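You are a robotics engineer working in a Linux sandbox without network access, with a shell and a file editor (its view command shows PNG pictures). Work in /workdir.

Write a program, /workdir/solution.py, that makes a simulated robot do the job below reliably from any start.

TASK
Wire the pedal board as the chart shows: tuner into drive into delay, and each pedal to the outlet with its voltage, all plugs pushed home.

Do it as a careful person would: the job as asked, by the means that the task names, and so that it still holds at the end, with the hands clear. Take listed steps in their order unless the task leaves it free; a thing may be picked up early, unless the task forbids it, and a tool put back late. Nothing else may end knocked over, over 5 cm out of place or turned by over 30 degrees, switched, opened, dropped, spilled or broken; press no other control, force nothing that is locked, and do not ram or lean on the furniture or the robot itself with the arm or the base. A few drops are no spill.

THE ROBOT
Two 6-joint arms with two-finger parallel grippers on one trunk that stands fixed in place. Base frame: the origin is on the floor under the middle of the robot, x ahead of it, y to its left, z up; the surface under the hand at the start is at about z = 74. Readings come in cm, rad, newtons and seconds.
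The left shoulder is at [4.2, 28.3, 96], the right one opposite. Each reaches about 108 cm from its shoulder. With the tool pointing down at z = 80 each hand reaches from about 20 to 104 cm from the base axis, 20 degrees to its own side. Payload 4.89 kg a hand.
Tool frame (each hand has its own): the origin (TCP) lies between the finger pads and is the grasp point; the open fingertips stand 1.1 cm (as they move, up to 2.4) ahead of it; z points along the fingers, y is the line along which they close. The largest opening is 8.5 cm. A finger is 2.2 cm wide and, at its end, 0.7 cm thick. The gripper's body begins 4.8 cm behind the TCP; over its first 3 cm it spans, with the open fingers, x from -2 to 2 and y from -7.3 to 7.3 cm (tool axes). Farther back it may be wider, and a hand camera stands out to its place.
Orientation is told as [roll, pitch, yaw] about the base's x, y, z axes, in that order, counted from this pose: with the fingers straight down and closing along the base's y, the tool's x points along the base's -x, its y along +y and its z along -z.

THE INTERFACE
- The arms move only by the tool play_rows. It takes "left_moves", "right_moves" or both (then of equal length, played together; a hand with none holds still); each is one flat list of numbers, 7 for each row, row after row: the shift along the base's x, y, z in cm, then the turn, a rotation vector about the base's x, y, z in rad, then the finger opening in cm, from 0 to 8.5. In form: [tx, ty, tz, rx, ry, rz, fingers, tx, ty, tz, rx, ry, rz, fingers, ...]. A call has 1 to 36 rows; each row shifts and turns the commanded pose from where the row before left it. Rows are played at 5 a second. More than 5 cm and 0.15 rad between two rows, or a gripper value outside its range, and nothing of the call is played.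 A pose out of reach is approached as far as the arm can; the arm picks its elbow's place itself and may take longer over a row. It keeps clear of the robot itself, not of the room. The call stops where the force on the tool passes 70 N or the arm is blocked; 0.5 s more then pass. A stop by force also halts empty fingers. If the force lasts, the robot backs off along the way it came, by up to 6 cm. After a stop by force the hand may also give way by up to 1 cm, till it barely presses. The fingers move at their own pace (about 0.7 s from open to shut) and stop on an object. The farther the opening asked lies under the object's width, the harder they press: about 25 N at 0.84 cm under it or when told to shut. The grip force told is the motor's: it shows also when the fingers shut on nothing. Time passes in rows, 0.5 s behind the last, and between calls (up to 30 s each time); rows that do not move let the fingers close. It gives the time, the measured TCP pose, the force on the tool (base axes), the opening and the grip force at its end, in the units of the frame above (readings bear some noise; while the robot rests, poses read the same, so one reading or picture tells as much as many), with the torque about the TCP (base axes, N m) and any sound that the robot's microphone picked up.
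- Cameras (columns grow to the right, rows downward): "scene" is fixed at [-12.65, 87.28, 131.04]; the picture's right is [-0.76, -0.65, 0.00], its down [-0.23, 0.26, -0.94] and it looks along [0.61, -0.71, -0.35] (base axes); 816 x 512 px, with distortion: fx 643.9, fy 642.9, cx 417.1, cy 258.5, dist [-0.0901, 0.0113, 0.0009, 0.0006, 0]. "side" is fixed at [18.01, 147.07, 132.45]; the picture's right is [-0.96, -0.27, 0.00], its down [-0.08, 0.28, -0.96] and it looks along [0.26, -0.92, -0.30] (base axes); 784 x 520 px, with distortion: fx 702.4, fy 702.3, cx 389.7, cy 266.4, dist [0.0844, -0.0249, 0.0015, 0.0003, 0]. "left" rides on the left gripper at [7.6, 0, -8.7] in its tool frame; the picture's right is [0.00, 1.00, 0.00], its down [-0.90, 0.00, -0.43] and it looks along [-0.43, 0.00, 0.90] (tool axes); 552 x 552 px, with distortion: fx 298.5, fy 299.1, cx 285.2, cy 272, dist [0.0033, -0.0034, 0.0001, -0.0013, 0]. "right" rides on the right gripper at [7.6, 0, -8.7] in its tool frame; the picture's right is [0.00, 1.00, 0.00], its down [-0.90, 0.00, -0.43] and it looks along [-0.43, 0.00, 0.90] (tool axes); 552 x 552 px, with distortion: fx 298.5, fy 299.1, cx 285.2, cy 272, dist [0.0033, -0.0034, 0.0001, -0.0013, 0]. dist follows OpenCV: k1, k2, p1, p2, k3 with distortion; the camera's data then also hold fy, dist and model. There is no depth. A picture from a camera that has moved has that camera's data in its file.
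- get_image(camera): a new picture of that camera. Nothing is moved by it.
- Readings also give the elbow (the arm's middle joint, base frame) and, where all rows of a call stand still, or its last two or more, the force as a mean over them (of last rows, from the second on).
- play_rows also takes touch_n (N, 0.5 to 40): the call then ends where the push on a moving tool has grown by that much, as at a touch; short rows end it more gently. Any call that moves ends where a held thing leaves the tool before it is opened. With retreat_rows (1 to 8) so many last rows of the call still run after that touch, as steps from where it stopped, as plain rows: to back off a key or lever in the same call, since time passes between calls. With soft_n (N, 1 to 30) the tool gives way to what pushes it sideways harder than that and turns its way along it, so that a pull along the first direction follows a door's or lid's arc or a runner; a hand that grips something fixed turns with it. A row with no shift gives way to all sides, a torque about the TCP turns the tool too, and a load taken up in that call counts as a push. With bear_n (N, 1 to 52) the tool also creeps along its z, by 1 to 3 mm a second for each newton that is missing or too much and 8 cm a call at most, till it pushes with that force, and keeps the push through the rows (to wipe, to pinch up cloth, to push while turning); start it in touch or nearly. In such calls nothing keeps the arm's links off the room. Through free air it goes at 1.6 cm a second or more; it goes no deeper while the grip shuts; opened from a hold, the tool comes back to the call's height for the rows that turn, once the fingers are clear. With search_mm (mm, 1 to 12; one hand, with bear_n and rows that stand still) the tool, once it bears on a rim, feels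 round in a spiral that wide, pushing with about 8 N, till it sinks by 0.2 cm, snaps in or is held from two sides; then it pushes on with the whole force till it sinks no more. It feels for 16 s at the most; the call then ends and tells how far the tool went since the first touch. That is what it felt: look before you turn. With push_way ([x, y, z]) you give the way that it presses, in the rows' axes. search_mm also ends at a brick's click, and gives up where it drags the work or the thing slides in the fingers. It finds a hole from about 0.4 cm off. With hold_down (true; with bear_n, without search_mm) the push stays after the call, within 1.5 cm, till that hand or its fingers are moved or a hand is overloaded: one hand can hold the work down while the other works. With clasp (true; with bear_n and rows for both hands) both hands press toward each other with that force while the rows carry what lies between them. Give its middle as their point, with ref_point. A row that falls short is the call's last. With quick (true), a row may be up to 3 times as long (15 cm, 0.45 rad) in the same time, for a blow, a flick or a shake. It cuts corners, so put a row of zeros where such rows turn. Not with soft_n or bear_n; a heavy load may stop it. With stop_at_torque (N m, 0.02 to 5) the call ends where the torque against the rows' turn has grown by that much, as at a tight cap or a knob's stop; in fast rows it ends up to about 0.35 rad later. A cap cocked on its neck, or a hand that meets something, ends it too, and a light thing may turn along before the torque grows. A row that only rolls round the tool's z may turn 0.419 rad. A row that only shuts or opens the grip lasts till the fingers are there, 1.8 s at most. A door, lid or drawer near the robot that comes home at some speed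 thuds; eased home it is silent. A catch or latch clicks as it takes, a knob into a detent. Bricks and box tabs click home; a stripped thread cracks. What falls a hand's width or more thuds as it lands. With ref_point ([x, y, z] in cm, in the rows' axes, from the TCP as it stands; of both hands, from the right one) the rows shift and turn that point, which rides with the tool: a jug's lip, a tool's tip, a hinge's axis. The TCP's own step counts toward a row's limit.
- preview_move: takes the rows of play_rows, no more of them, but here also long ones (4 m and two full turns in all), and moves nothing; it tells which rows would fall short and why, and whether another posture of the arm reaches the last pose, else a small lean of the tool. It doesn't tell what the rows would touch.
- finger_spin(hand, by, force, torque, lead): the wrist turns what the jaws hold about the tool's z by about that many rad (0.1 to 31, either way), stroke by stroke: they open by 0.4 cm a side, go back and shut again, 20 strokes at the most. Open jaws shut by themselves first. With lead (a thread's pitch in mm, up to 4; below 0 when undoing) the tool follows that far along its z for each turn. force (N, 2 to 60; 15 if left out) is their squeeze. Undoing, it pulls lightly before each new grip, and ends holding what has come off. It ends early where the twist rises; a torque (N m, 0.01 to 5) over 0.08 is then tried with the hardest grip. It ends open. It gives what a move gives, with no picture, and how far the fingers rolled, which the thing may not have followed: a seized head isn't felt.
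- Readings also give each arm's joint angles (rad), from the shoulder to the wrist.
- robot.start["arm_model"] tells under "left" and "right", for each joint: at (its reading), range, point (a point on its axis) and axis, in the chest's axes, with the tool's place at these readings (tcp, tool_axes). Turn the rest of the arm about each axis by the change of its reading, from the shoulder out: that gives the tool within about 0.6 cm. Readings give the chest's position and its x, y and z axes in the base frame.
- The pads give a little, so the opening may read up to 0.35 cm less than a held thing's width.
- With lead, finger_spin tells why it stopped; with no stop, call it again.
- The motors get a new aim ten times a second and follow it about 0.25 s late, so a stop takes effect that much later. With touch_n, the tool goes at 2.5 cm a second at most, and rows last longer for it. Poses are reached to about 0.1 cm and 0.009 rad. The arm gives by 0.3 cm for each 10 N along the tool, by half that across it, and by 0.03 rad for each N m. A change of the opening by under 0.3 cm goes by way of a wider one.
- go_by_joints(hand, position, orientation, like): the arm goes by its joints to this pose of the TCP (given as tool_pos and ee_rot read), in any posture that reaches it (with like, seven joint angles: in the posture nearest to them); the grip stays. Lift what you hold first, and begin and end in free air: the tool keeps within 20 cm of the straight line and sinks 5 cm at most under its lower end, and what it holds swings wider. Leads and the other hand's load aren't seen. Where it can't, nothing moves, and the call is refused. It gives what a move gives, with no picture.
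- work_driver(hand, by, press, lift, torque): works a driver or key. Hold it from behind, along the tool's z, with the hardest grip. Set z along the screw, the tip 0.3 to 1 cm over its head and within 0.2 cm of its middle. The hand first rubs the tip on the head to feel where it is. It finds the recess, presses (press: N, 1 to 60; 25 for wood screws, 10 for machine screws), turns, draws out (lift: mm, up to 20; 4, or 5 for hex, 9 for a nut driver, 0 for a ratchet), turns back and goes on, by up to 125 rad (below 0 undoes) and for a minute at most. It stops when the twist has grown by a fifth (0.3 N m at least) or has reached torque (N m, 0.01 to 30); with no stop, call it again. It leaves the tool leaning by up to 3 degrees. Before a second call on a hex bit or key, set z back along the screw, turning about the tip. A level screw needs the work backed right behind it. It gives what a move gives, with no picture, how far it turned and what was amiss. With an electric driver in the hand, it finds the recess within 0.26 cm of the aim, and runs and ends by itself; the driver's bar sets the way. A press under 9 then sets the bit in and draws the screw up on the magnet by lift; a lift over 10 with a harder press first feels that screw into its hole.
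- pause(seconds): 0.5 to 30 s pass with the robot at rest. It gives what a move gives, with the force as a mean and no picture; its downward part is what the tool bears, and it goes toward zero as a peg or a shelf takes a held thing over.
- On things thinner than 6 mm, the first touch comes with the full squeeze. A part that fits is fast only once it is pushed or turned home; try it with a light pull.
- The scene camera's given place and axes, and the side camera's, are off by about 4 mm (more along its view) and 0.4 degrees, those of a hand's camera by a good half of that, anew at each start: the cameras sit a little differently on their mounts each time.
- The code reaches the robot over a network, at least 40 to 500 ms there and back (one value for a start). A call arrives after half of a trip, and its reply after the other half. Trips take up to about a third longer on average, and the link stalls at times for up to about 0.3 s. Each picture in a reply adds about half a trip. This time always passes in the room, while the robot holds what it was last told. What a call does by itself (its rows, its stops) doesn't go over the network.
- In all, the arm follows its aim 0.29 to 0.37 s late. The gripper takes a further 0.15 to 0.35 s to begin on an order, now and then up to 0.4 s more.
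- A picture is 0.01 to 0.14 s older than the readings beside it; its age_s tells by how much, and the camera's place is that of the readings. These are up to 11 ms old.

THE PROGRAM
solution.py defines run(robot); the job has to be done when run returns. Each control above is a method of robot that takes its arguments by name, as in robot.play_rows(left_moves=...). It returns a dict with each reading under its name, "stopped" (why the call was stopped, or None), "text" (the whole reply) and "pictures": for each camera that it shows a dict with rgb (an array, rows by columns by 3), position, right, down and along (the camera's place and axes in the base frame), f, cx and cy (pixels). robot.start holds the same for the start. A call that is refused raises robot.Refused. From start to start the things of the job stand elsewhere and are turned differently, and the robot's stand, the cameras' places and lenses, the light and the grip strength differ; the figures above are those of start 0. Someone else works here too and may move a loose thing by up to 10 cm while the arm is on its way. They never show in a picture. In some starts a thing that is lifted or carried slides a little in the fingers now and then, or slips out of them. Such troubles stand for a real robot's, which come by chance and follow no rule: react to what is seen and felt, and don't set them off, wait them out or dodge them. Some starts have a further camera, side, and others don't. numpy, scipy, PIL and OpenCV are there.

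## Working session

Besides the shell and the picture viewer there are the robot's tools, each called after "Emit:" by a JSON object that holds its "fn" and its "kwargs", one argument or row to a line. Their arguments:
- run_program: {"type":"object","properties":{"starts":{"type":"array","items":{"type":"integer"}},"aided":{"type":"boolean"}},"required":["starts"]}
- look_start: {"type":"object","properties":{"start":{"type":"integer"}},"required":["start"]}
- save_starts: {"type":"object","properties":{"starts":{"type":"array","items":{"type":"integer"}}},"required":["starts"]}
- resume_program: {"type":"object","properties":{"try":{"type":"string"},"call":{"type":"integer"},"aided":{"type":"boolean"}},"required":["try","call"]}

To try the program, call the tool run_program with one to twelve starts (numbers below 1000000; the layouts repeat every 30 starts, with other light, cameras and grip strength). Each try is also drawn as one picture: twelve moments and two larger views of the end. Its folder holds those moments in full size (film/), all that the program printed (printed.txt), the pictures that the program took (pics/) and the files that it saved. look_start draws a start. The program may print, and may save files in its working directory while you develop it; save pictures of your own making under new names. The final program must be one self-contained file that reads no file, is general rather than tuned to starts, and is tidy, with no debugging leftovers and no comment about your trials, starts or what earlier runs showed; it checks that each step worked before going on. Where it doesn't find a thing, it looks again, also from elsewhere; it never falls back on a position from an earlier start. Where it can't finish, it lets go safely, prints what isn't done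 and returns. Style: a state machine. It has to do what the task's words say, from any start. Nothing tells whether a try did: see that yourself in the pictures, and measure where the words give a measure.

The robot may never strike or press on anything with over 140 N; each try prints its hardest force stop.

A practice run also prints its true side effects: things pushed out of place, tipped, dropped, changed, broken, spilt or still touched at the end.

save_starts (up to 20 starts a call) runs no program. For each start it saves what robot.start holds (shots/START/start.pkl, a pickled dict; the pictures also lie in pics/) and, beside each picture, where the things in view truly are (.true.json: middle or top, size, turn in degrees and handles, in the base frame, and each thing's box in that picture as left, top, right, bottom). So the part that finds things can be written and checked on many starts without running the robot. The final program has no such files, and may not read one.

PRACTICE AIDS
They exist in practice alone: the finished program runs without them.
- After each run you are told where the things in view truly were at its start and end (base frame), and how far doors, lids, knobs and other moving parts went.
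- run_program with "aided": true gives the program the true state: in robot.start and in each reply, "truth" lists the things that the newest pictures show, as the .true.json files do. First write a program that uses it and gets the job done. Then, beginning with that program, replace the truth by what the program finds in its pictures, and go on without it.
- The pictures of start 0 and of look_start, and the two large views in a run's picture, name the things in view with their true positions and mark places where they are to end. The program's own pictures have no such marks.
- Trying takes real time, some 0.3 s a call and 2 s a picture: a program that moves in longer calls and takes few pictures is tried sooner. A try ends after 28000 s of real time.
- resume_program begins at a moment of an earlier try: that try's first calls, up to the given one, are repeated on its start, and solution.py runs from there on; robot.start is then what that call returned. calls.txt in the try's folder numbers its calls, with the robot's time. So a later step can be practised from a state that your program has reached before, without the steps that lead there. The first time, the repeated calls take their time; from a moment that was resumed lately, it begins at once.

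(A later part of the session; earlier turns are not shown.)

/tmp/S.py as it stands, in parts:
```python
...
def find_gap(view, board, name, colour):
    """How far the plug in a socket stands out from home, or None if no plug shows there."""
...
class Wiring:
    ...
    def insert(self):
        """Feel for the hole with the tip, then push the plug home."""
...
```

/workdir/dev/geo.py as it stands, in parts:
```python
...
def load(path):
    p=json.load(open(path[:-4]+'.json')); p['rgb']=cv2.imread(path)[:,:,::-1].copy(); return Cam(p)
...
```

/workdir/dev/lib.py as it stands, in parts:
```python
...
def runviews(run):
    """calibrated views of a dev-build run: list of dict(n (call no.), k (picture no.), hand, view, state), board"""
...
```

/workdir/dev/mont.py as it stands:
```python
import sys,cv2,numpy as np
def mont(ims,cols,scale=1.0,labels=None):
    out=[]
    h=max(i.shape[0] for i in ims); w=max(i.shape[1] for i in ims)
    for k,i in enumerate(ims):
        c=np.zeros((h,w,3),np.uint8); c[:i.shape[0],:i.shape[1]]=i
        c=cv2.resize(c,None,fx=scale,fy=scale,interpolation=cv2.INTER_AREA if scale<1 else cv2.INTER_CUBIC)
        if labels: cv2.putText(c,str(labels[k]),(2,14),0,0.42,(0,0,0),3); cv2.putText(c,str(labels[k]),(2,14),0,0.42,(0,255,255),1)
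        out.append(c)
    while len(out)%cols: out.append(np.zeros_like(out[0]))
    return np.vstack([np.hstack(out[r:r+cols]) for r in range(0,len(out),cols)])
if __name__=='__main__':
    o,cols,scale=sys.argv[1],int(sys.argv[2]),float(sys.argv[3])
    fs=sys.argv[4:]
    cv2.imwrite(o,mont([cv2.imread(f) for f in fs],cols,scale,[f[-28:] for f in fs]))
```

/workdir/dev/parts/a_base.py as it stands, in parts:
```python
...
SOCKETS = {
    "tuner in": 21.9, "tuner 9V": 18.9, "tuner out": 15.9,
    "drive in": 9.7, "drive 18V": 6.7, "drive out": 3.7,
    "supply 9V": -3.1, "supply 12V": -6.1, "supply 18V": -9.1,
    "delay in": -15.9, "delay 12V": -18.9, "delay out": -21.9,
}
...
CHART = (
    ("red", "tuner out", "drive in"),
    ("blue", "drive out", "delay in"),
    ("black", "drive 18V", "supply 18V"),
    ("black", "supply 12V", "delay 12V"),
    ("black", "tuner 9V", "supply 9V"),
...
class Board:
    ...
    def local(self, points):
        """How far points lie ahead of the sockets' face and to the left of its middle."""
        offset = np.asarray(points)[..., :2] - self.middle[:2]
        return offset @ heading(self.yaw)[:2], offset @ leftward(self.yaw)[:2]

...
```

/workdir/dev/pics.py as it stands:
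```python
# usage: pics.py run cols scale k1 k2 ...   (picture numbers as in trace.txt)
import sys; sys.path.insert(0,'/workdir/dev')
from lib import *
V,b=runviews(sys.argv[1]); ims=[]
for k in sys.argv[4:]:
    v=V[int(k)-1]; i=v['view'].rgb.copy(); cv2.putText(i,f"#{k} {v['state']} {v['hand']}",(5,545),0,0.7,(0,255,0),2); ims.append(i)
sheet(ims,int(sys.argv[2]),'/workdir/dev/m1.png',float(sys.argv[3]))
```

Emit:
{"fn": "run_program", "kwargs": {
  "starts": [12,8,9,10,17,19,2,3]
}}

```text
start 12: the program ran to its end; ended at 425 s after 218 calls; force stops 0; side effects: none; picture: runs/006_start12/film.png
truly, at the start (base frame, cm): red patch lead middle [54.3, 18.0, 74.3]; jack plug middle [67.0, 16.9, 74.7], turned -117.0 degrees; jack plug middle [62.7, 8.3, 74.7], turned -117.0 degrees; blue patch lead middle [56.3, -14.0, 74.8]; jack plug middle [68.8, -11.5, 74.7], turned -101.0 degrees; jack plug middle [67.0, -20.8, 74.7], turned -101.0 degrees; power lead middle [61.8, 20.2, 74.7]; power plug middle [67.0, 30.8, 74.6], turned -51.0 degrees; power plug middle [73.0, 23.4, 74.6], turned -51.0 degrees; power lead middle [58.6, -8.4, 74.2]; power plug middle [70.4, -6.7, 74.6], turned -105.0 degrees; power plug middle [67.9, -15.9, 74.6], turned -105.0 degrees; power lead middle [47.1, -20.5, 74.0]; power plug middle [59.0, -20.2, 74.6], turned -112.0 degrees; power plug middle [55.4, -29.0, 74.6], turned -112.0 degrees
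truly, at the end (base frame, cm): red patch lead middle [64.0, 9.7, 75.7]; jack plug middle [75.7, 13.0, 77.4], turned -90.0 degrees; jack plug middle [75.7, 6.8, 77.4], turned -90.0 degrees; blue patch lead middle [64.9, -8.8, 75.8]; jack plug middle [75.7, 0.8, 77.4], turned -90.0 degrees; jack plug middle [75.7, -18.8, 77.4], turned -90.0 degrees; power lead middle [65.5, 5.4, 76.6]; power plug middle [75.1, -6.0, 77.4], turned -90.0 degrees; power plug middle [75.1, 16.0, 77.4], turned -89.0 degrees; power lead middle [65.5, -6.7, 75.9]; power plug middle [75.0, 3.7, 77.4], turned -87.0 degrees; power plug middle [75.1, -12.0, 77.4], turned -90.0 degrees; power lead middle [64.5, -15.1, 75.7]; power plug middle [75.1, -9.0, 77.4], turned -90.0 degrees; power plug middle [75.1, -21.8, 77.4], turned -90.0 degrees
All ten plugs are home.
424.7 {'choose': 14, 'grasp': 10, 'insert': 10, 'uncover': 3, 'tow': 2}

start 8: the program ran to its end; ended at 447 s after 214 calls; force stops 0; side effects: none; picture: runs/006_start8/film.png
truly, at the start (base frame, cm): red patch lead middle [48.0, 16.8, 74.3]; jack plug middle [59.5, 21.4, 74.7], turned -85.0 degrees; jack plug middle [60.3, 11.9, 74.7], turned -85.0 degrees; blue patch lead middle [45.5, -6.0, 74.3]; jack plug middle [58.0, -8.1, 74.7], turned -122.0 degrees; jack plug middle [53.0, -16.3, 74.7], turned -122.0 degrees; power lead middle [34.8, 23.2, 73.5]; power plug middle [44.9, 29.2, 74.6], turned -83.0 degrees; power plug middle [46.1, 19.9, 74.6], turned -82.0 degrees; power lead middle [49.1, 5.9, 74.2]; power plug middle [60.8, 8.2, 74.6], turned -103.0 degrees; power plug middle [58.6, -1.2, 74.6], turned -103.0 degrees; power lead middle [47.6, -31.8, 74.2]; power plug middle [57.4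, -25.2, 74.6], turned -80.0 degrees; power plug middle [59.2, -34.6, 74.6], turned -80.0 degrees; wiring chart middle [95.0, 6.8, 87.3], turned -88.0 degrees
truly, at the end (base frame, cm): red patch lead middle [53.9, 16.0, 75.8]; jack plug middle [65.7, 18.0, 77.4], turned -90.0 degrees; jack plug middle [65.7, 11.8, 77.4], turned -90.0 degrees; blue patch lead middle [54.8, -3.9, 75.8]; jack plug middle [65.7, 5.8, 77.4], turned -90.0 degrees; jack plug middle [65.7, -13.8, 77.4], turned -90.0 degrees; power lead middle [55.5, 10.2, 76.4]; power plug middle [65.1, 21.0, 77.4], turned -90.0 degrees; power plug middle [65.1, -1.0, 77.4], turned -90.0 degrees; power lead middle [54.7, 0.5, 75.5]; power plug middle [65.1, 8.8, 77.4], turned -90.0 degrees; power plug middle [65.1, -7.0, 77.4], turned -90.0 degrees; power lead middle [54.5, -10.2, 75.7]; power plug middle [65.1, -4.0, 77.4], turned -90.0 degrees; power plug middle [65.1, -16.8, 77.4], turned -90.0 degrees
All ten plugs are home.
447.3 {'choose': 14, 'grasp': 10, 'insert': 10, 'uncover': 3, 'tow': 3}

start 9: the program ran to its end; ended at 341 s after 190 calls; force stops 0; side effects: none; picture: runs/006_start9/film.png
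truly, at the start (base frame, cm): red patch lead middle [58.6, 19.6, 74.3]; jack plug middle [71.2, 21.4, 74.7], turned -104.0 degrees; jack plug middle [69.0, 12.1, 74.7], turned -104.0 degrees; blue patch lead middle [57.8, -10.7, 74.3]; jack plug middle [70.1, -7.5, 74.7], turned -98.0 degrees; jack plug middle [68.9, -17.0, 74.7], turned -98.0 degrees; power lead middle [60.5, 30.0, 74.2]; power plug middle [71.1, 35.3, 74.6], turned -88.0 degrees; power plug middle [71.5, 25.7, 74.6], turned -88.0 degrees; power lead middle [60.3, 2.2, 74.2]; power plug middle [71.2, 6.8, 74.6], turned -91.0 degrees; power plug middle [71.1, -2.8, 74.6], turned -91.0 degrees; power lead middle [52.7, -23.4, 74.0]; power plug middle [59.2, -13.5, 74.6], turned -57.0 degrees; power plug middle [64.4, -21.4, 74.6], turned -57.0 degrees
truly, at the end (base frame, cm): red patch lead middle [69.0, 14.7, 75.7]; jack plug middle [80.7, 18.0, 77.4], turned -90.0 degrees; jack plug middle [80.7, 11.8, 77.4], turned -90.0 degrees; blue patch lead middle [69.9, -4.0, 75.8]; jack plug middle [80.7, 5.8, 77.4], turned -90.0 degrees; jack plug middle [80.7, -13.8, 77.4], turned -90.0 degrees; power lead middle [70.4, 9.9, 76.3]; power plug middle [80.1, 21.0, 77.4], turned -90.0 degrees; power plug middle [80.1, -1.0, 77.4], turned -90.0 degrees; power lead middle [69.7, 0.8, 75.5]; power plug middle [80.1, 8.8, 77.4], turned -90.0 degrees; power plug middle [80.1, -7.0, 77.4], turned -90.0 degrees; power lead middle [69.5, -10.6, 75.7]; power plug middle [80.1, -4.0, 77.4], turned -90.0 degrees; power plug middle [80.1, -16.8, 77.4], turned -90.0 degrees
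All ten plugs are home.
340.8 {'choose': 12, 'grasp': 10, 'insert': 10, 'uncover': 1, 'tow': 1}

start 10: the program ran to its end; ended at 615 s after 341 calls; force stops 0; side effects: none; picture: runs/006_start10/film.png
truly, at the start (base frame, cm): red patch lead middle [46.9, 12.0, 74.4]; jack plug middle [56.6, 21.0, 74.7], turned -68.0 degrees; jack plug middle [59.5, 11.2, 74.7], turned -69.0 degrees; blue patch lead middle [41.8, -0.7, 74.1]; jack plug middle [54.3, 1.9, 74.7], turned -100.0 degrees; jack plug middle [52.7, -7.4, 74.7], turned -100.0 degrees; power lead middle [56.3, 23.7, 74.2]; power plug middle [67.3, 28.3, 74.6], turned -91.0 degrees; power plug middle [67.1, 18.7, 74.6], turned -91.0 degrees; power lead middle [52.5, 4.4, 74.2]; power plug middle [64.2, 6.1, 74.6], turned -105.0 degrees; power plug middle [61.7, -3.1, 74.6], turned -105.0 degrees; power lead middle [54.1, -13.3, 74.2]; power plug middle [66.5, -13.6, 74.6], turned -121.0 degrees; power plug middle [61.5, -21.8, 74.6], turned -121.0 degrees
truly, at the end (base frame, cm): red patch lead middle [59.0, 14.9, 75.8]; jack plug middle [70.7, 18.0, 77.4], turned -90.0 degrees; jack plug middle [70.7, 11.8, 77.4], turned -90.0 degrees; blue patch lead middle [59.8, -3.9, 75.9]; jack plug middle [70.7, 5.8, 77.4], turned -89.0 degrees; jack plug middle [70.7, -13.8, 77.4], turned -90.0 degrees; power lead middle [57.7, 20.7, 74.9]; power plug middle [69.8, 21.1, 77.4], turned -94.0 degrees; power plug middle [66.4, 18.4, 74.6], turned -74.0 degrees; power lead middle [59.8, 0.6, 75.3]; power plug middle [70.0, 8.8, 77.3], turned -92.0 degrees; power plug middle [70.1, -7.0, 77.4], turned -90.0 degrees; power lead middle [58.3, -16.7, 75.0]; power plug middle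 [67.1, -14.1, 74.6], turned -104.0 degrees; power plug middle [70.1, -16.8, 77.4], turned -90.0 degrees
No plug was found for supply 12V.
No plug was found for supply 12V.
No plug was found for supply 9V.
Not done: no plug is home in supply 12V, supply 9V.
614.5 {'choose': 28, 'grasp': 8, 'insert': 8, 'uncover': 6, 'tow': 5}

start 17: the program ran to its end; ended at 340 s after 190 calls; force stops 0; side effects: none; picture: runs/006_start17/film.png
truly, at the start (base frame, cm): red patch lead middle [57.5, 6.3, 74.2]; jack plug middle [68.9, 12.0, 74.7], turned -85.0 degrees; jack plug middle [69.7, 2.5, 74.7], turned -85.0 degrees; blue patch lead middle [64.6, -16.5, 74.3]; jack plug middle [74.3, -8.3, 74.7], turned -72.0 degrees; jack plug middle [77.3, -17.5, 74.7], turned -72.0 degrees; power lead middle [58.1, 27.5, 74.1]; power plug middle [68.2, 33.7, 74.6], turned -82.0 degrees; power plug middle [69.6, 24.4, 74.6], turned -82.0 degrees; power lead middle [68.7, 0.8, 74.2]; power plug middle [76.8, 9.5, 74.6], turned -67.0 degrees; power plug middle [80.6, 0.7, 74.6], turned -67.0 degrees; power lead middle [70.8, -28.8, 74.2]; power plug middle [81.7, -24.1, 74.6], turned -90.0 degrees; power plug middle [81.7, -33.7, 74.6], turned -90.0 degrees
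truly, at the end (base frame, cm): red patch lead middle [74.0, 15.0, 75.7]; jack plug middle [85.7, 18.0, 77.4], turned -90.0 degrees; jack plug middle [85.7, 11.8, 77.4], turned -90.0 degrees; blue patch lead middle [74.8, -3.9, 75.8]; jack plug middle [85.7, 5.8, 77.4], turned -90.0 degrees; jack plug middle [85.7, -13.8, 77.4], turned -90.0 degrees; power lead middle [75.4, 9.9, 76.3]; power plug middle [85.1, 21.0, 77.4], turned -90.0 degrees; power plug middle [85.1, -1.0, 77.4], turned -90.0 degrees; power lead middle [74.9, 0.3, 75.4]; power plug middle [85.1, 8.8, 77.4], turned -90.0 degrees; power plug middle [85.1, -7.0, 77.4], turned -89.0 degrees; power lead middle [74.5, -10.2, 75.7]; power plug middle [85.1, -4.0, 77.4], turned -90.0 degrees; power plug middle [85.1, -16.8, 77.4], turned -90.0 degrees
All ten plugs are home.
339.8 {'choose': 12, 'grasp': 10, 'insert': 10, 'uncover': 1, 'tow': 1}

start 19: the program ran to its end; ended at 318 s after 180 calls; force stops 0; side effects: none; picture: runs/006_start19/film.png
truly, at the start (base frame, cm): red patch lead middle [57.3, 0.9, 74.4]; jack plug middle [69.1, 5.8, 74.7], turned -90.0 degrees; jack plug middle [69.1, -3.9, 74.7], turned -90.0 degrees; blue patch lead middle [60.4, -19.2, 74.3]; jack plug middle [71.3, -12.7, 74.7], turned -81.0 degrees; jack plug middle [72.8, -22.2, 74.7], turned -81.0 degrees; power lead middle [73.2, 36.6, 74.2]; power plug middle [84.8, 39.4, 74.6], turned -100.0 degrees; power plug middle [83.1, 29.9, 74.6], turned -100.0 degrees; power lead middle [57.7, -4.3, 74.2]; power plug middle [68.4, 0.6, 74.6], turned -89.0 degrees; power plug middle [68.6, -9.0, 74.6], turned -89.0 degrees; power lead middle [68.7, -43.5, 74.2]; power plug middle [75.5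, -33.8, 74.6], turned -58.0 degrees; power plug middle [80.5, -41.9, 74.6], turned -58.0 degrees
truly, at the end (base frame, cm): red patch lead middle [69.0, 10.0, 75.7]; jack plug middle [80.7, 13.0, 77.4], turned -90.0 degrees; jack plug middle [80.7, 6.8, 77.4], turned -90.0 degrees; blue patch lead middle [69.8, -9.0, 75.8]; jack plug middle [80.7, 0.8, 77.4], turned -90.0 degrees; jack plug middle [80.7, -18.8, 77.4], turned -90.0 degrees; power lead middle [73.1, 4.0, 77.2]; power plug middle [80.1, 16.0, 77.4], turned -90.0 degrees; power plug middle [80.1, -6.0, 77.4], turned 90.0 degrees; power lead middle [69.7, -3.7, 75.5]; power plug middle [80.1, 3.8, 77.4], turned -90.0 degrees; power plug middle [80.1, -12.0, 77.4], turned -90.0 degrees; power lead middle [69.5, -15.4, 75.7]; power plug middle [80.1, -9.0, 77.4], turned -90.0 degrees; power plug middle [80.1, -21.8, 77.4], turned -90.0 degrees
All ten plugs are home.
318.3 {'choose': 11, 'grasp': 10, 'insert': 10}

start 2: the program ran to its end; ended at 336 s after 187 calls; force stops 0; side effects: none; picture: runs/006_start2/film.png
truly, at the start (base frame, cm): red patch lead middle [58.0, 17.3, 74.3]; jack plug middle [70.3, 20.9, 74.7], turned -96.0 degrees; jack plug middle [69.3, 11.3, 74.7], turned -96.0 degrees; blue patch lead middle [51.1, -5.8, 74.4]; jack plug middle [61.2, 1.8, 74.7], turned -77.0 degrees; jack plug middle [63.8, -7.4, 74.7], turned -74.0 degrees; power lead middle [65.6, 42.0, 74.2]; power plug middle [77.3, 40.0, 74.6], turned -123.0 degrees; power plug middle [72.1, 32.0, 74.6], turned -123.0 degrees; power lead middle [53.4, 3.2, 74.2]; power plug middle [64.8, 6.4, 74.6], turned -97.0 degrees; power plug middle [63.4, -3.1, 74.6], turned -94.0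 degrees; power lead middle [52.7, -21.8, 74.2]; power plug middle [61.7, -14.1, 74.6], turned -73.0 degrees; power plug middle [64.5, -23.3, 74.6], turned -73.0 degrees
truly, at the end (base frame, cm): red patch lead middle [64.0, 14.7, 75.7]; jack plug middle [75.7, 18.0, 77.4], turned -90.0 degrees; jack plug middle [75.7, 11.8, 77.4], turned -90.0 degrees; blue patch lead middle [64.8, -4.1, 75.8]; jack plug middle [75.7, 5.8, 77.4], turned -90.0 degrees; jack plug middle [75.7, -13.8, 77.4], turned -90.0 degrees; power lead middle [65.4, 10.1, 76.2]; power plug middle [75.1, 21.0, 77.4], turned -90.0 degrees; power plug middle [75.1, -1.0, 77.4], turned -90.0 degrees; power lead middle [64.8, 0.3, 75.6]; power plug middle [75.1, 8.8, 77.4], turned -90.0 degrees; power plug middle [75.1, -7.0, 77.4], turned -90.0 degrees; power lead middle [64.5, -10.1, 75.8]; power plug middle [75.1, -4.0, 77.4], turned -90.0 degrees; power plug middle [75.0, -16.8, 77.5], turned -91.0 degrees
All ten plugs are home.
336.3 {'choose': 11, 'grasp': 10, 'insert': 10}

start 3: the program ran to its end; ended at 365 s after 196 calls; force stops 0; side effects: none; picture: runs/006_start3/film.png
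truly, at the start (base frame, cm): red patch lead middle [50.2, 10.8, 74.4]; jack plug middle [63.0, 11.8, 74.7], turned -108.0 degrees; jack plug middle [60.0, 2.7, 74.7], turned -105.0 degrees; blue patch lead middle [52.4, -16.8, 74.3]; jack plug middle [62.1, -8.4, 74.7], turned -71.0 degrees; jack plug middle [65.2, -17.5, 74.7], turned -71.0 degrees; power lead middle [62.2, 40.9, 74.2]; power plug middle [73.9, 42.6, 74.6], turned -106.0 degrees; power plug middle [71.3, 33.3, 74.6], turned -106.0 degrees; power lead middle [50.8, 1.1, 74.2]; power plug middle [61.2, 6.9, 74.6], turned -87.0 degrees; power plug middle [62.1, -2.7, 74.6], turned -85.0 degrees; power lead middle [64.0, -29.0, 74.2]; power plug middle [75.9, -28.4, 74.6], turned -111.0 degrees; power plug middle [72.5, -37.3, 74.6], turned -111.0 degrees
truly, at the end (base frame, cm): red patch lead middle [59.0, 15.0, 75.8]; jack plug middle [70.7, 18.0, 77.4], turned -90.0 degrees; jack plug middle [70.7, 11.8, 77.4], turned -90.0 degrees; blue patch lead middle [59.8, -4.0, 75.8]; jack plug middle [70.7, 5.8, 77.4], turned -90.0 degrees; jack plug middle [70.7, -13.8, 77.4], turned -90.0 degrees; power lead middle [63.0, 8.9, 77.2]; power plug middle [70.1, 21.0, 77.4], turned -90.0 degrees; power plug middle [70.1, -1.0, 77.4], turned 90.0 degrees; power lead middle [59.8, 0.7, 75.5]; power plug middle [70.1, 8.8, 77.4], turned -90.0 degrees; power plug middle [70.1, -7.0, 77.4], turned -90.0 degrees; power lead middle [59.5, -10.5, 75.7]; power plug middle [70.1, -4.0, 77.4], turned -90.0 degrees; power plug middle [70.1, -16.8, 77.4], turned -90.0 degrees
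All ten plugs are home.
365.4 {'choose': 12, 'grasp': 10, 'insert': 10, 'uncover': 1, 'tow': 1}
```

```bash
cd /workdir; cat > dev/tr.sh <<'E'
#!/bin/bash
# compact trace: states with picture numbers
awk '/^   /{ if($2=="pic") printf " %s", $4; else if($0~/stopped/) printf " STOP"; if($0~/snap/) printf " snap"; else if ($0~/thud|click|crack/) printf " SOUND"; next} /^(carry|release|grasp)/{printf " | %s",$1; next} /^(insert)/{printf " | insert%s",substr($0,index($0," seat")); next} /^(uncover|tow)/{printf " | %s",$1; next} /^inspect/{$2="";printf " | %s",$0; next} /^choose/{printf "\n%s",$0; next} {printf " | %s",$0}END{print ""}' /workdir/runs/$1/trace.txt | sed 's/seat \[0. 0. 0.\] //'
E
chmod +x dev/tr.sh; dev/tr.sh 006_start10
```

```text
 | find_board t=0  #1 #2 | find_sockets t=1.5  #3 | measure_sockets t=3.8  #4 #5 #6 #7 #8 #9 #10 #11
choose t=23.7  #12 | inspect  drive in red [60.4 11.4] yaw 0.35 sc 0.94 sure 1.0 #13 | grasp | carry #14 | insert drop 2.02 snap | release | ## drive in: home
choose t=51.1  #15 | inspect  tuner out red [57.4 22.9] yaw 0.68 sc 0.91 sure 1.3 #16 | grasp | carry #17 | insert drop 1.86 snap | release | ## tuner out: home
choose t=78.2  #18 | inspect  drive out blue [55.1 1.7] yaw -0.17 sc 0.96 sure 1.0 #19 | grasp | carry #20 | insert drop 1.80 STOP snap | release | ## drive out: home
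choose t=104.2  #21 | inspect  delay in blue [53.7 -8.6] yaw -1.00 sc 1.00 sure 1.4 #22 | uncover
choose t=125.4  #23 | inspect  delay in blue [53.7 -8.4] yaw -0.98 sc 0.97 sure 1.4 #24 | uncover
choose t=149.9  #25 | inspect  delay in blue [55. -7.3] yaw -0.79 sc 0.95 sure 1.4 #26 | grasp | carry #27 | insert seat [-0.07  0.1   0.06] drop 2.00 snap | release | ## delay in: home
choose t=182.9  #28 #29 | inspect  supply 18V black [63.1 -3.7] yaw -0.27 sc 0.97 sure 1.0 #30 | grasp | carry #31 | insert drop 1.85 snap | release | ## supply 18V: home
choose t=215.0  #32 | inspect  drive 18V black [65. 6.3] yaw -0.03 sc 0.59 sure 1.5 #33 | uncover | tow
choose t=239.7  #34 | inspect  drive 18V black [60.1 8.1] yaw 0.26 sc 1.04 sure 3.8 #35 | grasp | carry #36 | insert drop 1.86 snap | release | ## drive 18V: home
choose t=265.6  #37 #38 | inspect  delay 12V black [ 63.2 -22.4] yaw -0.06 sc 1.00 sure 1.0 #39 | grasp | carry #40 | insert drop 1.82 snap | release | ## delay 12V: home
choose t=295.1  #41 | inspect  supply 12V black [ 70.8 -15.3] yaw -0.21 sc 0.66 sure 1.4 #42
choose t=300.4  #43 #44 | inspect  supply 12V black [ 68.7 -14.4] yaw -0.21 sc 0.86 sure 2.9 #45
choose t=309.5  #46 #47 #48 #49 #50 #51 #52 | ## No plug was found for supply 12V.
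choose t=332.5  #53 | inspect  supply 12V black [ 68.4 -15. ] yaw -0.36 sc 0.84 sure 2.7 #54
choose t=337.5  #55 #56 #57 #58 #59 #60 #61 | ## No plug was found for supply 12V.
choose t=359.2  #62 #63 | inspect  tuner 9V black [68.9 28.2] yaw 0.00 sc 1.04 sure 1.0 #64 | grasp | carry #65 | insert drop 1.85 snap | release | ## tuner 9V: home
choose t=393.0  #66 | inspect  supply 9V black [67.6 18.5] yaw -0.06 sc 0.83 sure 2.9 #67 | uncover | tow STOP
choose t=414.3  #68 | inspect  supply 9V black [67.4 18.7] yaw 0.29 sc 0.76 sure 3.0 #69
choose t=419.9  #70 #71 | inspect  supply 9V black [70.9 17.9] yaw -0.04 sc 0.80 sure 2.7 #72 | uncover | tow STOP
choose t=446.8  #73 #74 #75 | inspect  supply 9V black [67.9 18.7] yaw 0.24 sc 0.77 sure 2.7 #76
choose t=459.7  #77 #78 #79 #80 #81 | inspect  supply 9V black [70.9 17.7] yaw -0.11 sc 0.66 sure 2.2 #82 | tow STOP
choose t=490.0  #83 | inspect  supply 9V black [67.9 18.5] yaw 0.17 sc 0.77 sure 2.9 #84
choose t=497.0  #85 | inspect  supply 9V black [71. 17.7] yaw -0.14 sc 0.65 sure 2.0 #86
choose t=505.8  #87 #88 #89 #90 #91 #92 #93 | inspect  supply 9V black [ 65.7 -14.1] yaw -3.13 sc 0.82 sure 0.0 #94 | uncover | tow
choose t=537.6  #95 #96 #97 #98 #99 #100 #101 | inspect  supply 9V black [ 67.9 -14.4] yaw -0.24 sc 0.80 sure 0.0 #102
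choose t=567.7  #103 #104 #105 #106 #107 #108 #109 | ## No plug was found for supply 9V.
choose t=593.7  #110 #111 | inspect  supply 9V black [67.9 18.8] yaw 0.20 sc 0.81 sure 3.2 #112
choose t=603.3  | check t=603.3  #113 #114 #115 #116 | finish t=612.1  | ## Not done: no plug is home in supply 12V, supply 9V.
```

View /workdir/runs/006_start10/film.png

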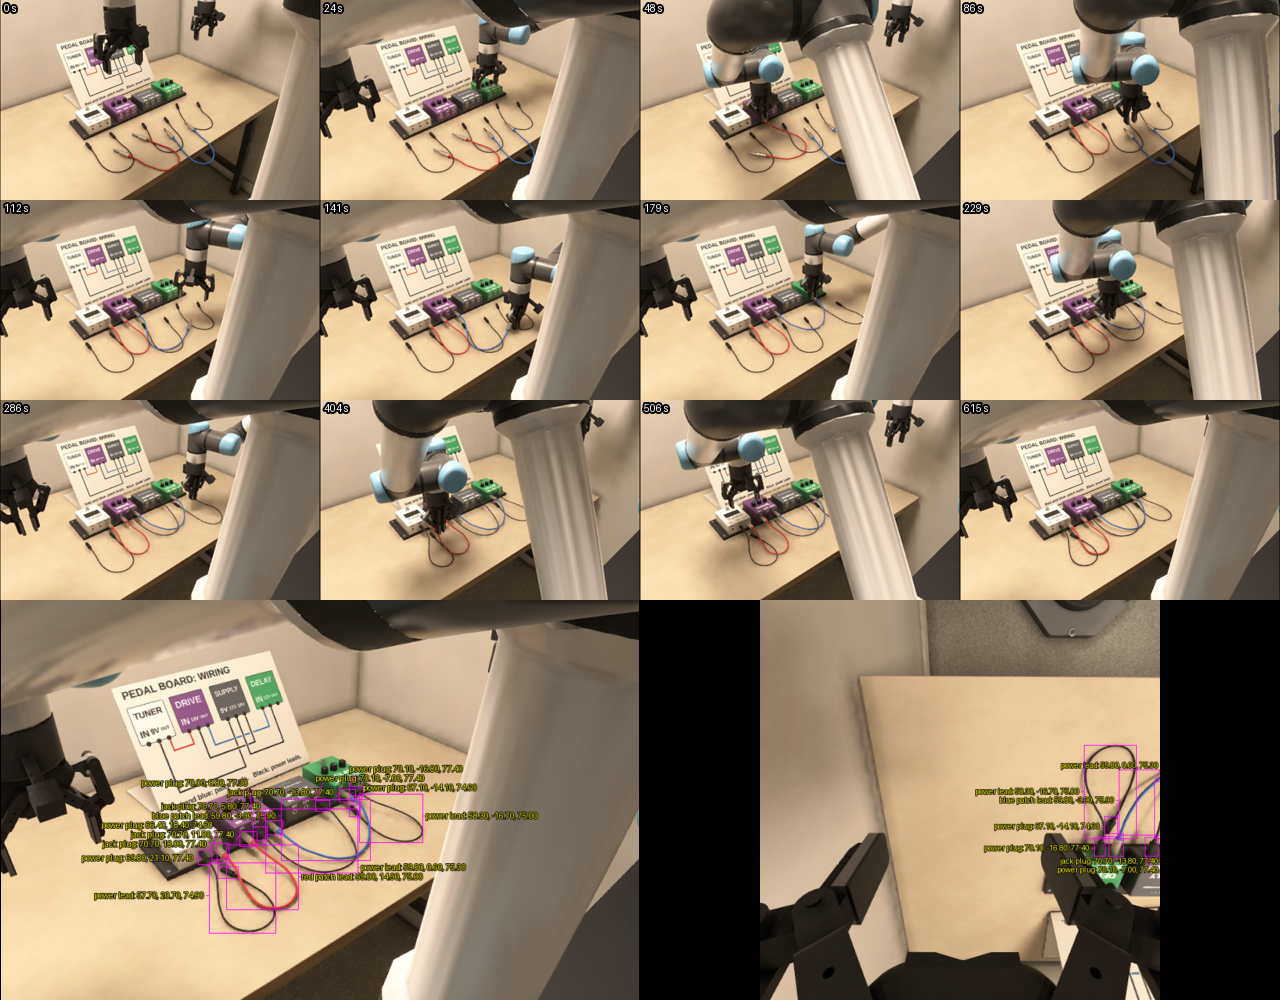

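```bash
cd /workdir && OMP_NUM_THREADS=1 python3 dev/pics.py 006_start10 4 0.8 22 24 26 41 42 45 66 67 69 72 82 94
```

```text
(no output)
```

View /workdir/dev/m1.png

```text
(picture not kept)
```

```bash
cd /workdir && grep -A9 '^tow t=40\|^tow t=43\|^tow t=47' runs/006_start10/trace.txt | grep -v 'w8\.'| cut -c1-170; grep -h -B3 -A1 stopped runs/006_start{8,9,12,17,19,2,3}/trace.txt | cut -c1-200 | head -20; grep -c stopped runs/006_*/trace.txt
```

```text
tow t=432.2 supply 9V black [71.  19.9] yaw -0.01 sc 0.64 sure 2.7
   243 l [63.46, 22.24, 83.18] -0.45 F[0.06, 0.31, 0.13] w1.17  
   244 l [63.53, 22.35, 76.44] -0.45 F[0.17, 0.02, -0.45] w1.17  
   245 l [63.52, 22.35, 76.44] -0.45 F[-0.6, 0.4, -0.1] w0.16  
   246 l [63.03, 22.51, 76.76] -0.45 F[1.1, 0.1, 0.8] w0.16  stopped in row 5 (left hand): the force on the tool changed by as much as was asked; the commanded pose now l
   247 l [62.9, 22.51, 76.66] -0.45 F[0.0, -0.2, 0.2] w1.48  
   248 l [62.83, 22.81, 83.77] -0.45 F[0.3, 0.0, -0.1] w1.48  
choose t=446.8 
   250 pic left #73 
--
tow t=479.6 supply 9V black [70.4 17. ] yaw 1.57 sc 0.67 sure 2.2
   269 l [65.28, 7.4, 83.3] 0.02 F[-0.51, -0.5, 0.05] w1.27  
   270 l [65.47, 7.29, 78.91] 0.01 F[-0.8, -0.2, 5.0] w1.27  stopped in row 12 (left hand): the force on the tool changed by as much as was asked; the commanded pose now 
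   271 l [65.5, 7.34, 78.89] 0.01 F[-1.9, 0.1, 6.1] w1.49  
   272 l [65.3, 7.42, 83.83] 0.01 F[-0.4, -1.0, 0.6] w1.52  
choose t=490.0 
   274 pic left #83 
inspect t=492.7 supply 9V black [67.9 18.5] yaw 0.17 sc 0.77 sure 2.9
insert t=101.9 tuner out red [68.9 17.9] yaw 0.20 sc 1.00 sure 1.2 seat [0. 0. 0.] drop 1.75
   56 l [70.23, 12.97, 79.16] 0.00 F[0.6, -1.7, 0.2] w1.36  
   57 l [72.19, 12.92, 79.1] 0.01 F[-0.61, 1.9, 1.21] w1.36  
   58 l [74.72, 12.97, 79.09] 0.00 F[-20.13, 3.46, 6.35] w1.36 snap stopped in row 12 (left hand): the force on the tool changed by as much as was asked; the commanded pose now lies on the row's line,
release t=109.6 tuner out red [68.9 17.9] yaw 0.20 sc 1.00 sure 1.2
--
insert t=42.9 tuner out red [69.8 12.1] yaw 0.08 sc 0.98 sure 1.0 seat [0. 0. 0.] drop 1.76
   31 l [80.26, 18.1, 79.12] 0.00 F[-0.4, 0.4, -0.1] w1.4  
   32 l [82.06, 17.99, 79.16] 0.00 F[-0.21, 0.5, 0.26] w1.4  
   33 l [84.64, 18.01, 79.16] 0.00 F[-21.35, 2.03, 4.36] w1.4 snap stopped in row 12 (left hand): the force on the tool changed by as much as was asked; the commanded pose now lies on the row's line, 
release t=50.1 tuner out red [69.8 12.1] yaw 0.08 sc 0.98 sure 1.0
--
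insert t=125.0 delay in blue [ 77.6 -17.5] yaw -0.82 sc 0.93 sure 1.2 seat [0. 0. 0.] drop 2.00
   76 r [80.31, -13.7, 79.51] 0.00 F[0.0, 0.3, -0.5] w1.43  
   77 r [82.05, -13.79, 79.44] 0.00 F[-0.6, -1.11, -1.94] w1.43  
   78 r [84.71, -13.79, 79.39] -0.00 F[-21.71, -4.64, 2.17] w1.43 snap stopped in row 12 (right hand): the force on the tool changed by as much as was asked; the commanded pose now lies on the row's l
release t=132.2 delay in blue [ 77.6 -17.5] yaw -0.82 sc 0.93 sure 1.2
runs/006_start10/trace.txt:4
runs/006_start12/trace.txt:1
runs/006_start17/trace.txt:2
runs/006_start19/trace.txt:0
runs/006_start2/trace.txt:0
runs/006_start3/trace.txt:0
runs/006_start8/trace.txt:0
runs/006_start9/trace.txt:0
```

```bash
cd /workdir && grep -A7 '^uncover t=1[01]' runs/006_start10/trace.txt | cut -c1-110; grep -A8 '^tow t=[34][09]' runs/006_start10/trace.txt | cut -c1-110| head -12; cat > dev/t13.py <<'E'
import sys; sys.path.insert(0,'/workdir/dev')
from lib import *
col={n:l[0] for l in CHART for n in l[1:]}
for run in sys.argv[1:]:
    V,b=runviews(run); out={}
    for v in V:
        if v['state']!='check': continue
        a=b.local(v['view'].position)[1]
        for n in col:
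            if -4.5<SOCKETS[n]-a<7.1:
                g=find_gap(v['view'],b,n,col[n]); out.setdefault(n,[]).append(None if g is None else round(float(g),2))
    print(run,' '.join(f"{n.replace(' ','')}{out.get(n)}" for n in col))
E
OMP_NUM_THREADS=1 python3 dev/t13.py $(cd runs; ls -d 00[56]*); python3 - <<'E'
import json,glob,numpy as np
for f in glob.glob('/workdir/shots/[0-4]/pics/*scene.true.json'):
    T=json.load(open(f)); T=T if isinstance(T,list) else T.get('things',T)
    print([(t['name'][:5],round(float(np.linalg.norm(np.diff(t['corners'],axis=0),axis=1).sum()),1)) for t in T if 'corners' in t])
E
OMP_NUM_THREADS=1 python3 dev/pics.py 006_start10 4 0.8 113 114 115 116
```

```text
uncover t=111.6 delay in blue [53.7 -8.6] yaw -1.00 sc 0.98 sure 1.4
   71 r [50.98, -9.0, 82.43] 0.26 F[-0.2, 0.01, -0.04] w1.17  
   72 r [50.72, -9.02, 76.61] 0.26 F[0.06, 0.18, -0.23] w1.17  
   73 r [50.72, -9.02, 76.62] 0.26 F[-0.3, -0.4, 0.2] w0.05  
   74 r [50.78, -9.1, 76.63] 0.26 F[0.4, 0.1, 0.2] w1.48  
   75 r [50.71, -9.34, 83.89] 0.26 F[-0.3, -0.9, 0.9] w1.48  
choose t=125.4 
   76 r [56.5, -0.98, 102.11] 0.00 F[0.1, 1.0, 0.7] w8.53  
tow t=398.9 supply 9V black [66.9 18.4] yaw -0.10 sc 0.82 sure 2.9
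   227 l [60.27, 18.79, 82.69] 0.17 F[-0.19, -0.04, -0.13] w1.2  
   228 l [60.18, 18.29, 76.74] 0.17 F[-0.02, 1.66, 5.39] w1.24  
   229 l [60.17, 18.35, 76.72] 0.17 F[-0.57, 2.02, 4.99] w0.36  
   230 l [59.74, 17.49, 76.92] 0.17 F[5.3, -0.3, 2.5] w0.36  stopped in row 5 (left hand): the force on the to
   231 l [59.43, 17.49, 76.77] 0.17 F[0.7, 0.3, 1.0] w1.41  
   232 l [59.49, 17.59, 83.84] 0.17 F[1.0, 0.2, 0.2] w1.41  
choose t=414.3 
   233 l [56.4, 20.18, 101.89] 0.00 F[0.9, -0.6, -0.1] w8.5  
005_start0 tunerout[0.0] drivein[0.0] driveout[0.0] delayin[-0.03] drive18V[-0.04] supply18V[0.02] supply12V[-0.01] delay12V[-0.01] tuner9V[-0.01] supply9V[-0.04]
005_start1 tunerout[0.0] drivein[0.0] driveout[0.0] delayin[0.0] drive18V[-0.01] supply18V[0.02] supply12V[-0.01] delay12V[-0.01] tuner9V[-0.01] supply9V[-0.01]
005_start12 tunerout[-0.03] drivein[-0.03] driveout[0.0] delayin[0.0] drive18V[-0.04] supply18V[0.05] supply12V[-0.01] delay12V[-0.04] tuner9VNone supply9V[None]
005_start4 tunerout[-0.03] drivein[-0.03] driveout[-0.06] delayin[0.0] drive18V[-0.07] supply18V[-0.01] supply12V[-0.07] delay12V[-0.04] tuner9V[-0.01] supply9V[-0.04]
006_start10 tunerout[0.0, 0.0] drivein[-0.06] driveout[-0.03] delayin[-0.06] drive18V[0.02] supply18V[-0.04] supply12VNone delay12V[-0.07] tuner9V[0.23, 0.14] supply9VNone
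006_start12 tunerout[-0.03] drivein[-0.03, -0.09] driveout[-0.03, -0.03] delayin[0.0] drive18V[None, -0.07] supply18V[-0.01] supply12V[-0.01] delay12V[-0.01] tuner9V[-0.01] supply9V[-0.01]
006_start17 tunerout[-0.06] drivein[-0.03] driveout[0.03] delayin[0.0] drive18V[-0.07] supply18V[-0.01] supply12V[-0.01] delay12V[-0.01] tuner9V[-0.1] supply9V[-0.01]
006_start19 tunerout[-0.06] drivein[-0.06] driveout[0.0] delayin[0.0] drive18V[-0.01] supply18V[0.02] supply12V[-0.01] delay12V[-0.01] tuner9V[-0.04] supply9V[-0.01]
006_start2 tunerout[-0.03] drivein[-0.03] driveout[0.0] delayin[0.0] drive18V[-0.04] supply18V[-0.01] supply12V[-0.04] delay12V[-0.04] tuner9V[-0.01] supply9V[-0.04]
006_start3 tunerout[-0.09] drivein[-0.06] driveout[-0.03] delayin[-0.03] drive18V[-0.1] supply18V[-0.04] supply12V[-0.04] delay12V[-0.07] tuner9V[-0.07] supply9V[-0.04]
006_start8 tunerout[0.0] drivein[-0.03] driveout[0.0] delayin[0.0] drive18V[-0.04] supply18V[-0.01] supply12V[-0.04] delay12V[-0.04] tuner9V[-0.07] supply9V[-0.04]
006_start9 tunerout[-0.06] drivein[-0.03] driveout[-0.06] delayin[-0.06] drive18V[-0.07] supply18V[-0.01] supply12V[-0.07] delay12V[-0.01] tuner9V[-0.04] supply9V[-0.07]
[('red p', 32.9), ('blue ', 29.4), ('power', 34.6), ('power', 30.5), ('power', 34.7)]
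[('red p', 33.0), ('blue ', 29.6), ('power', 34.5), ('power', 34.4), ('power', 30.3)]
[('red p', 29.4), ('blue ', 33.1), ('power', 30.3), ('power', 30.3), ('power', 30.4)]
[('red p', 29.5), ('blue ', 29.4), ('power', 30.3), ('power', 34.7), ('power', 30.2)]
[('red p', 29.3), ('blue ', 33.0), ('power', 30.4), ('power', 30.4), ('power', 30.2)]
```

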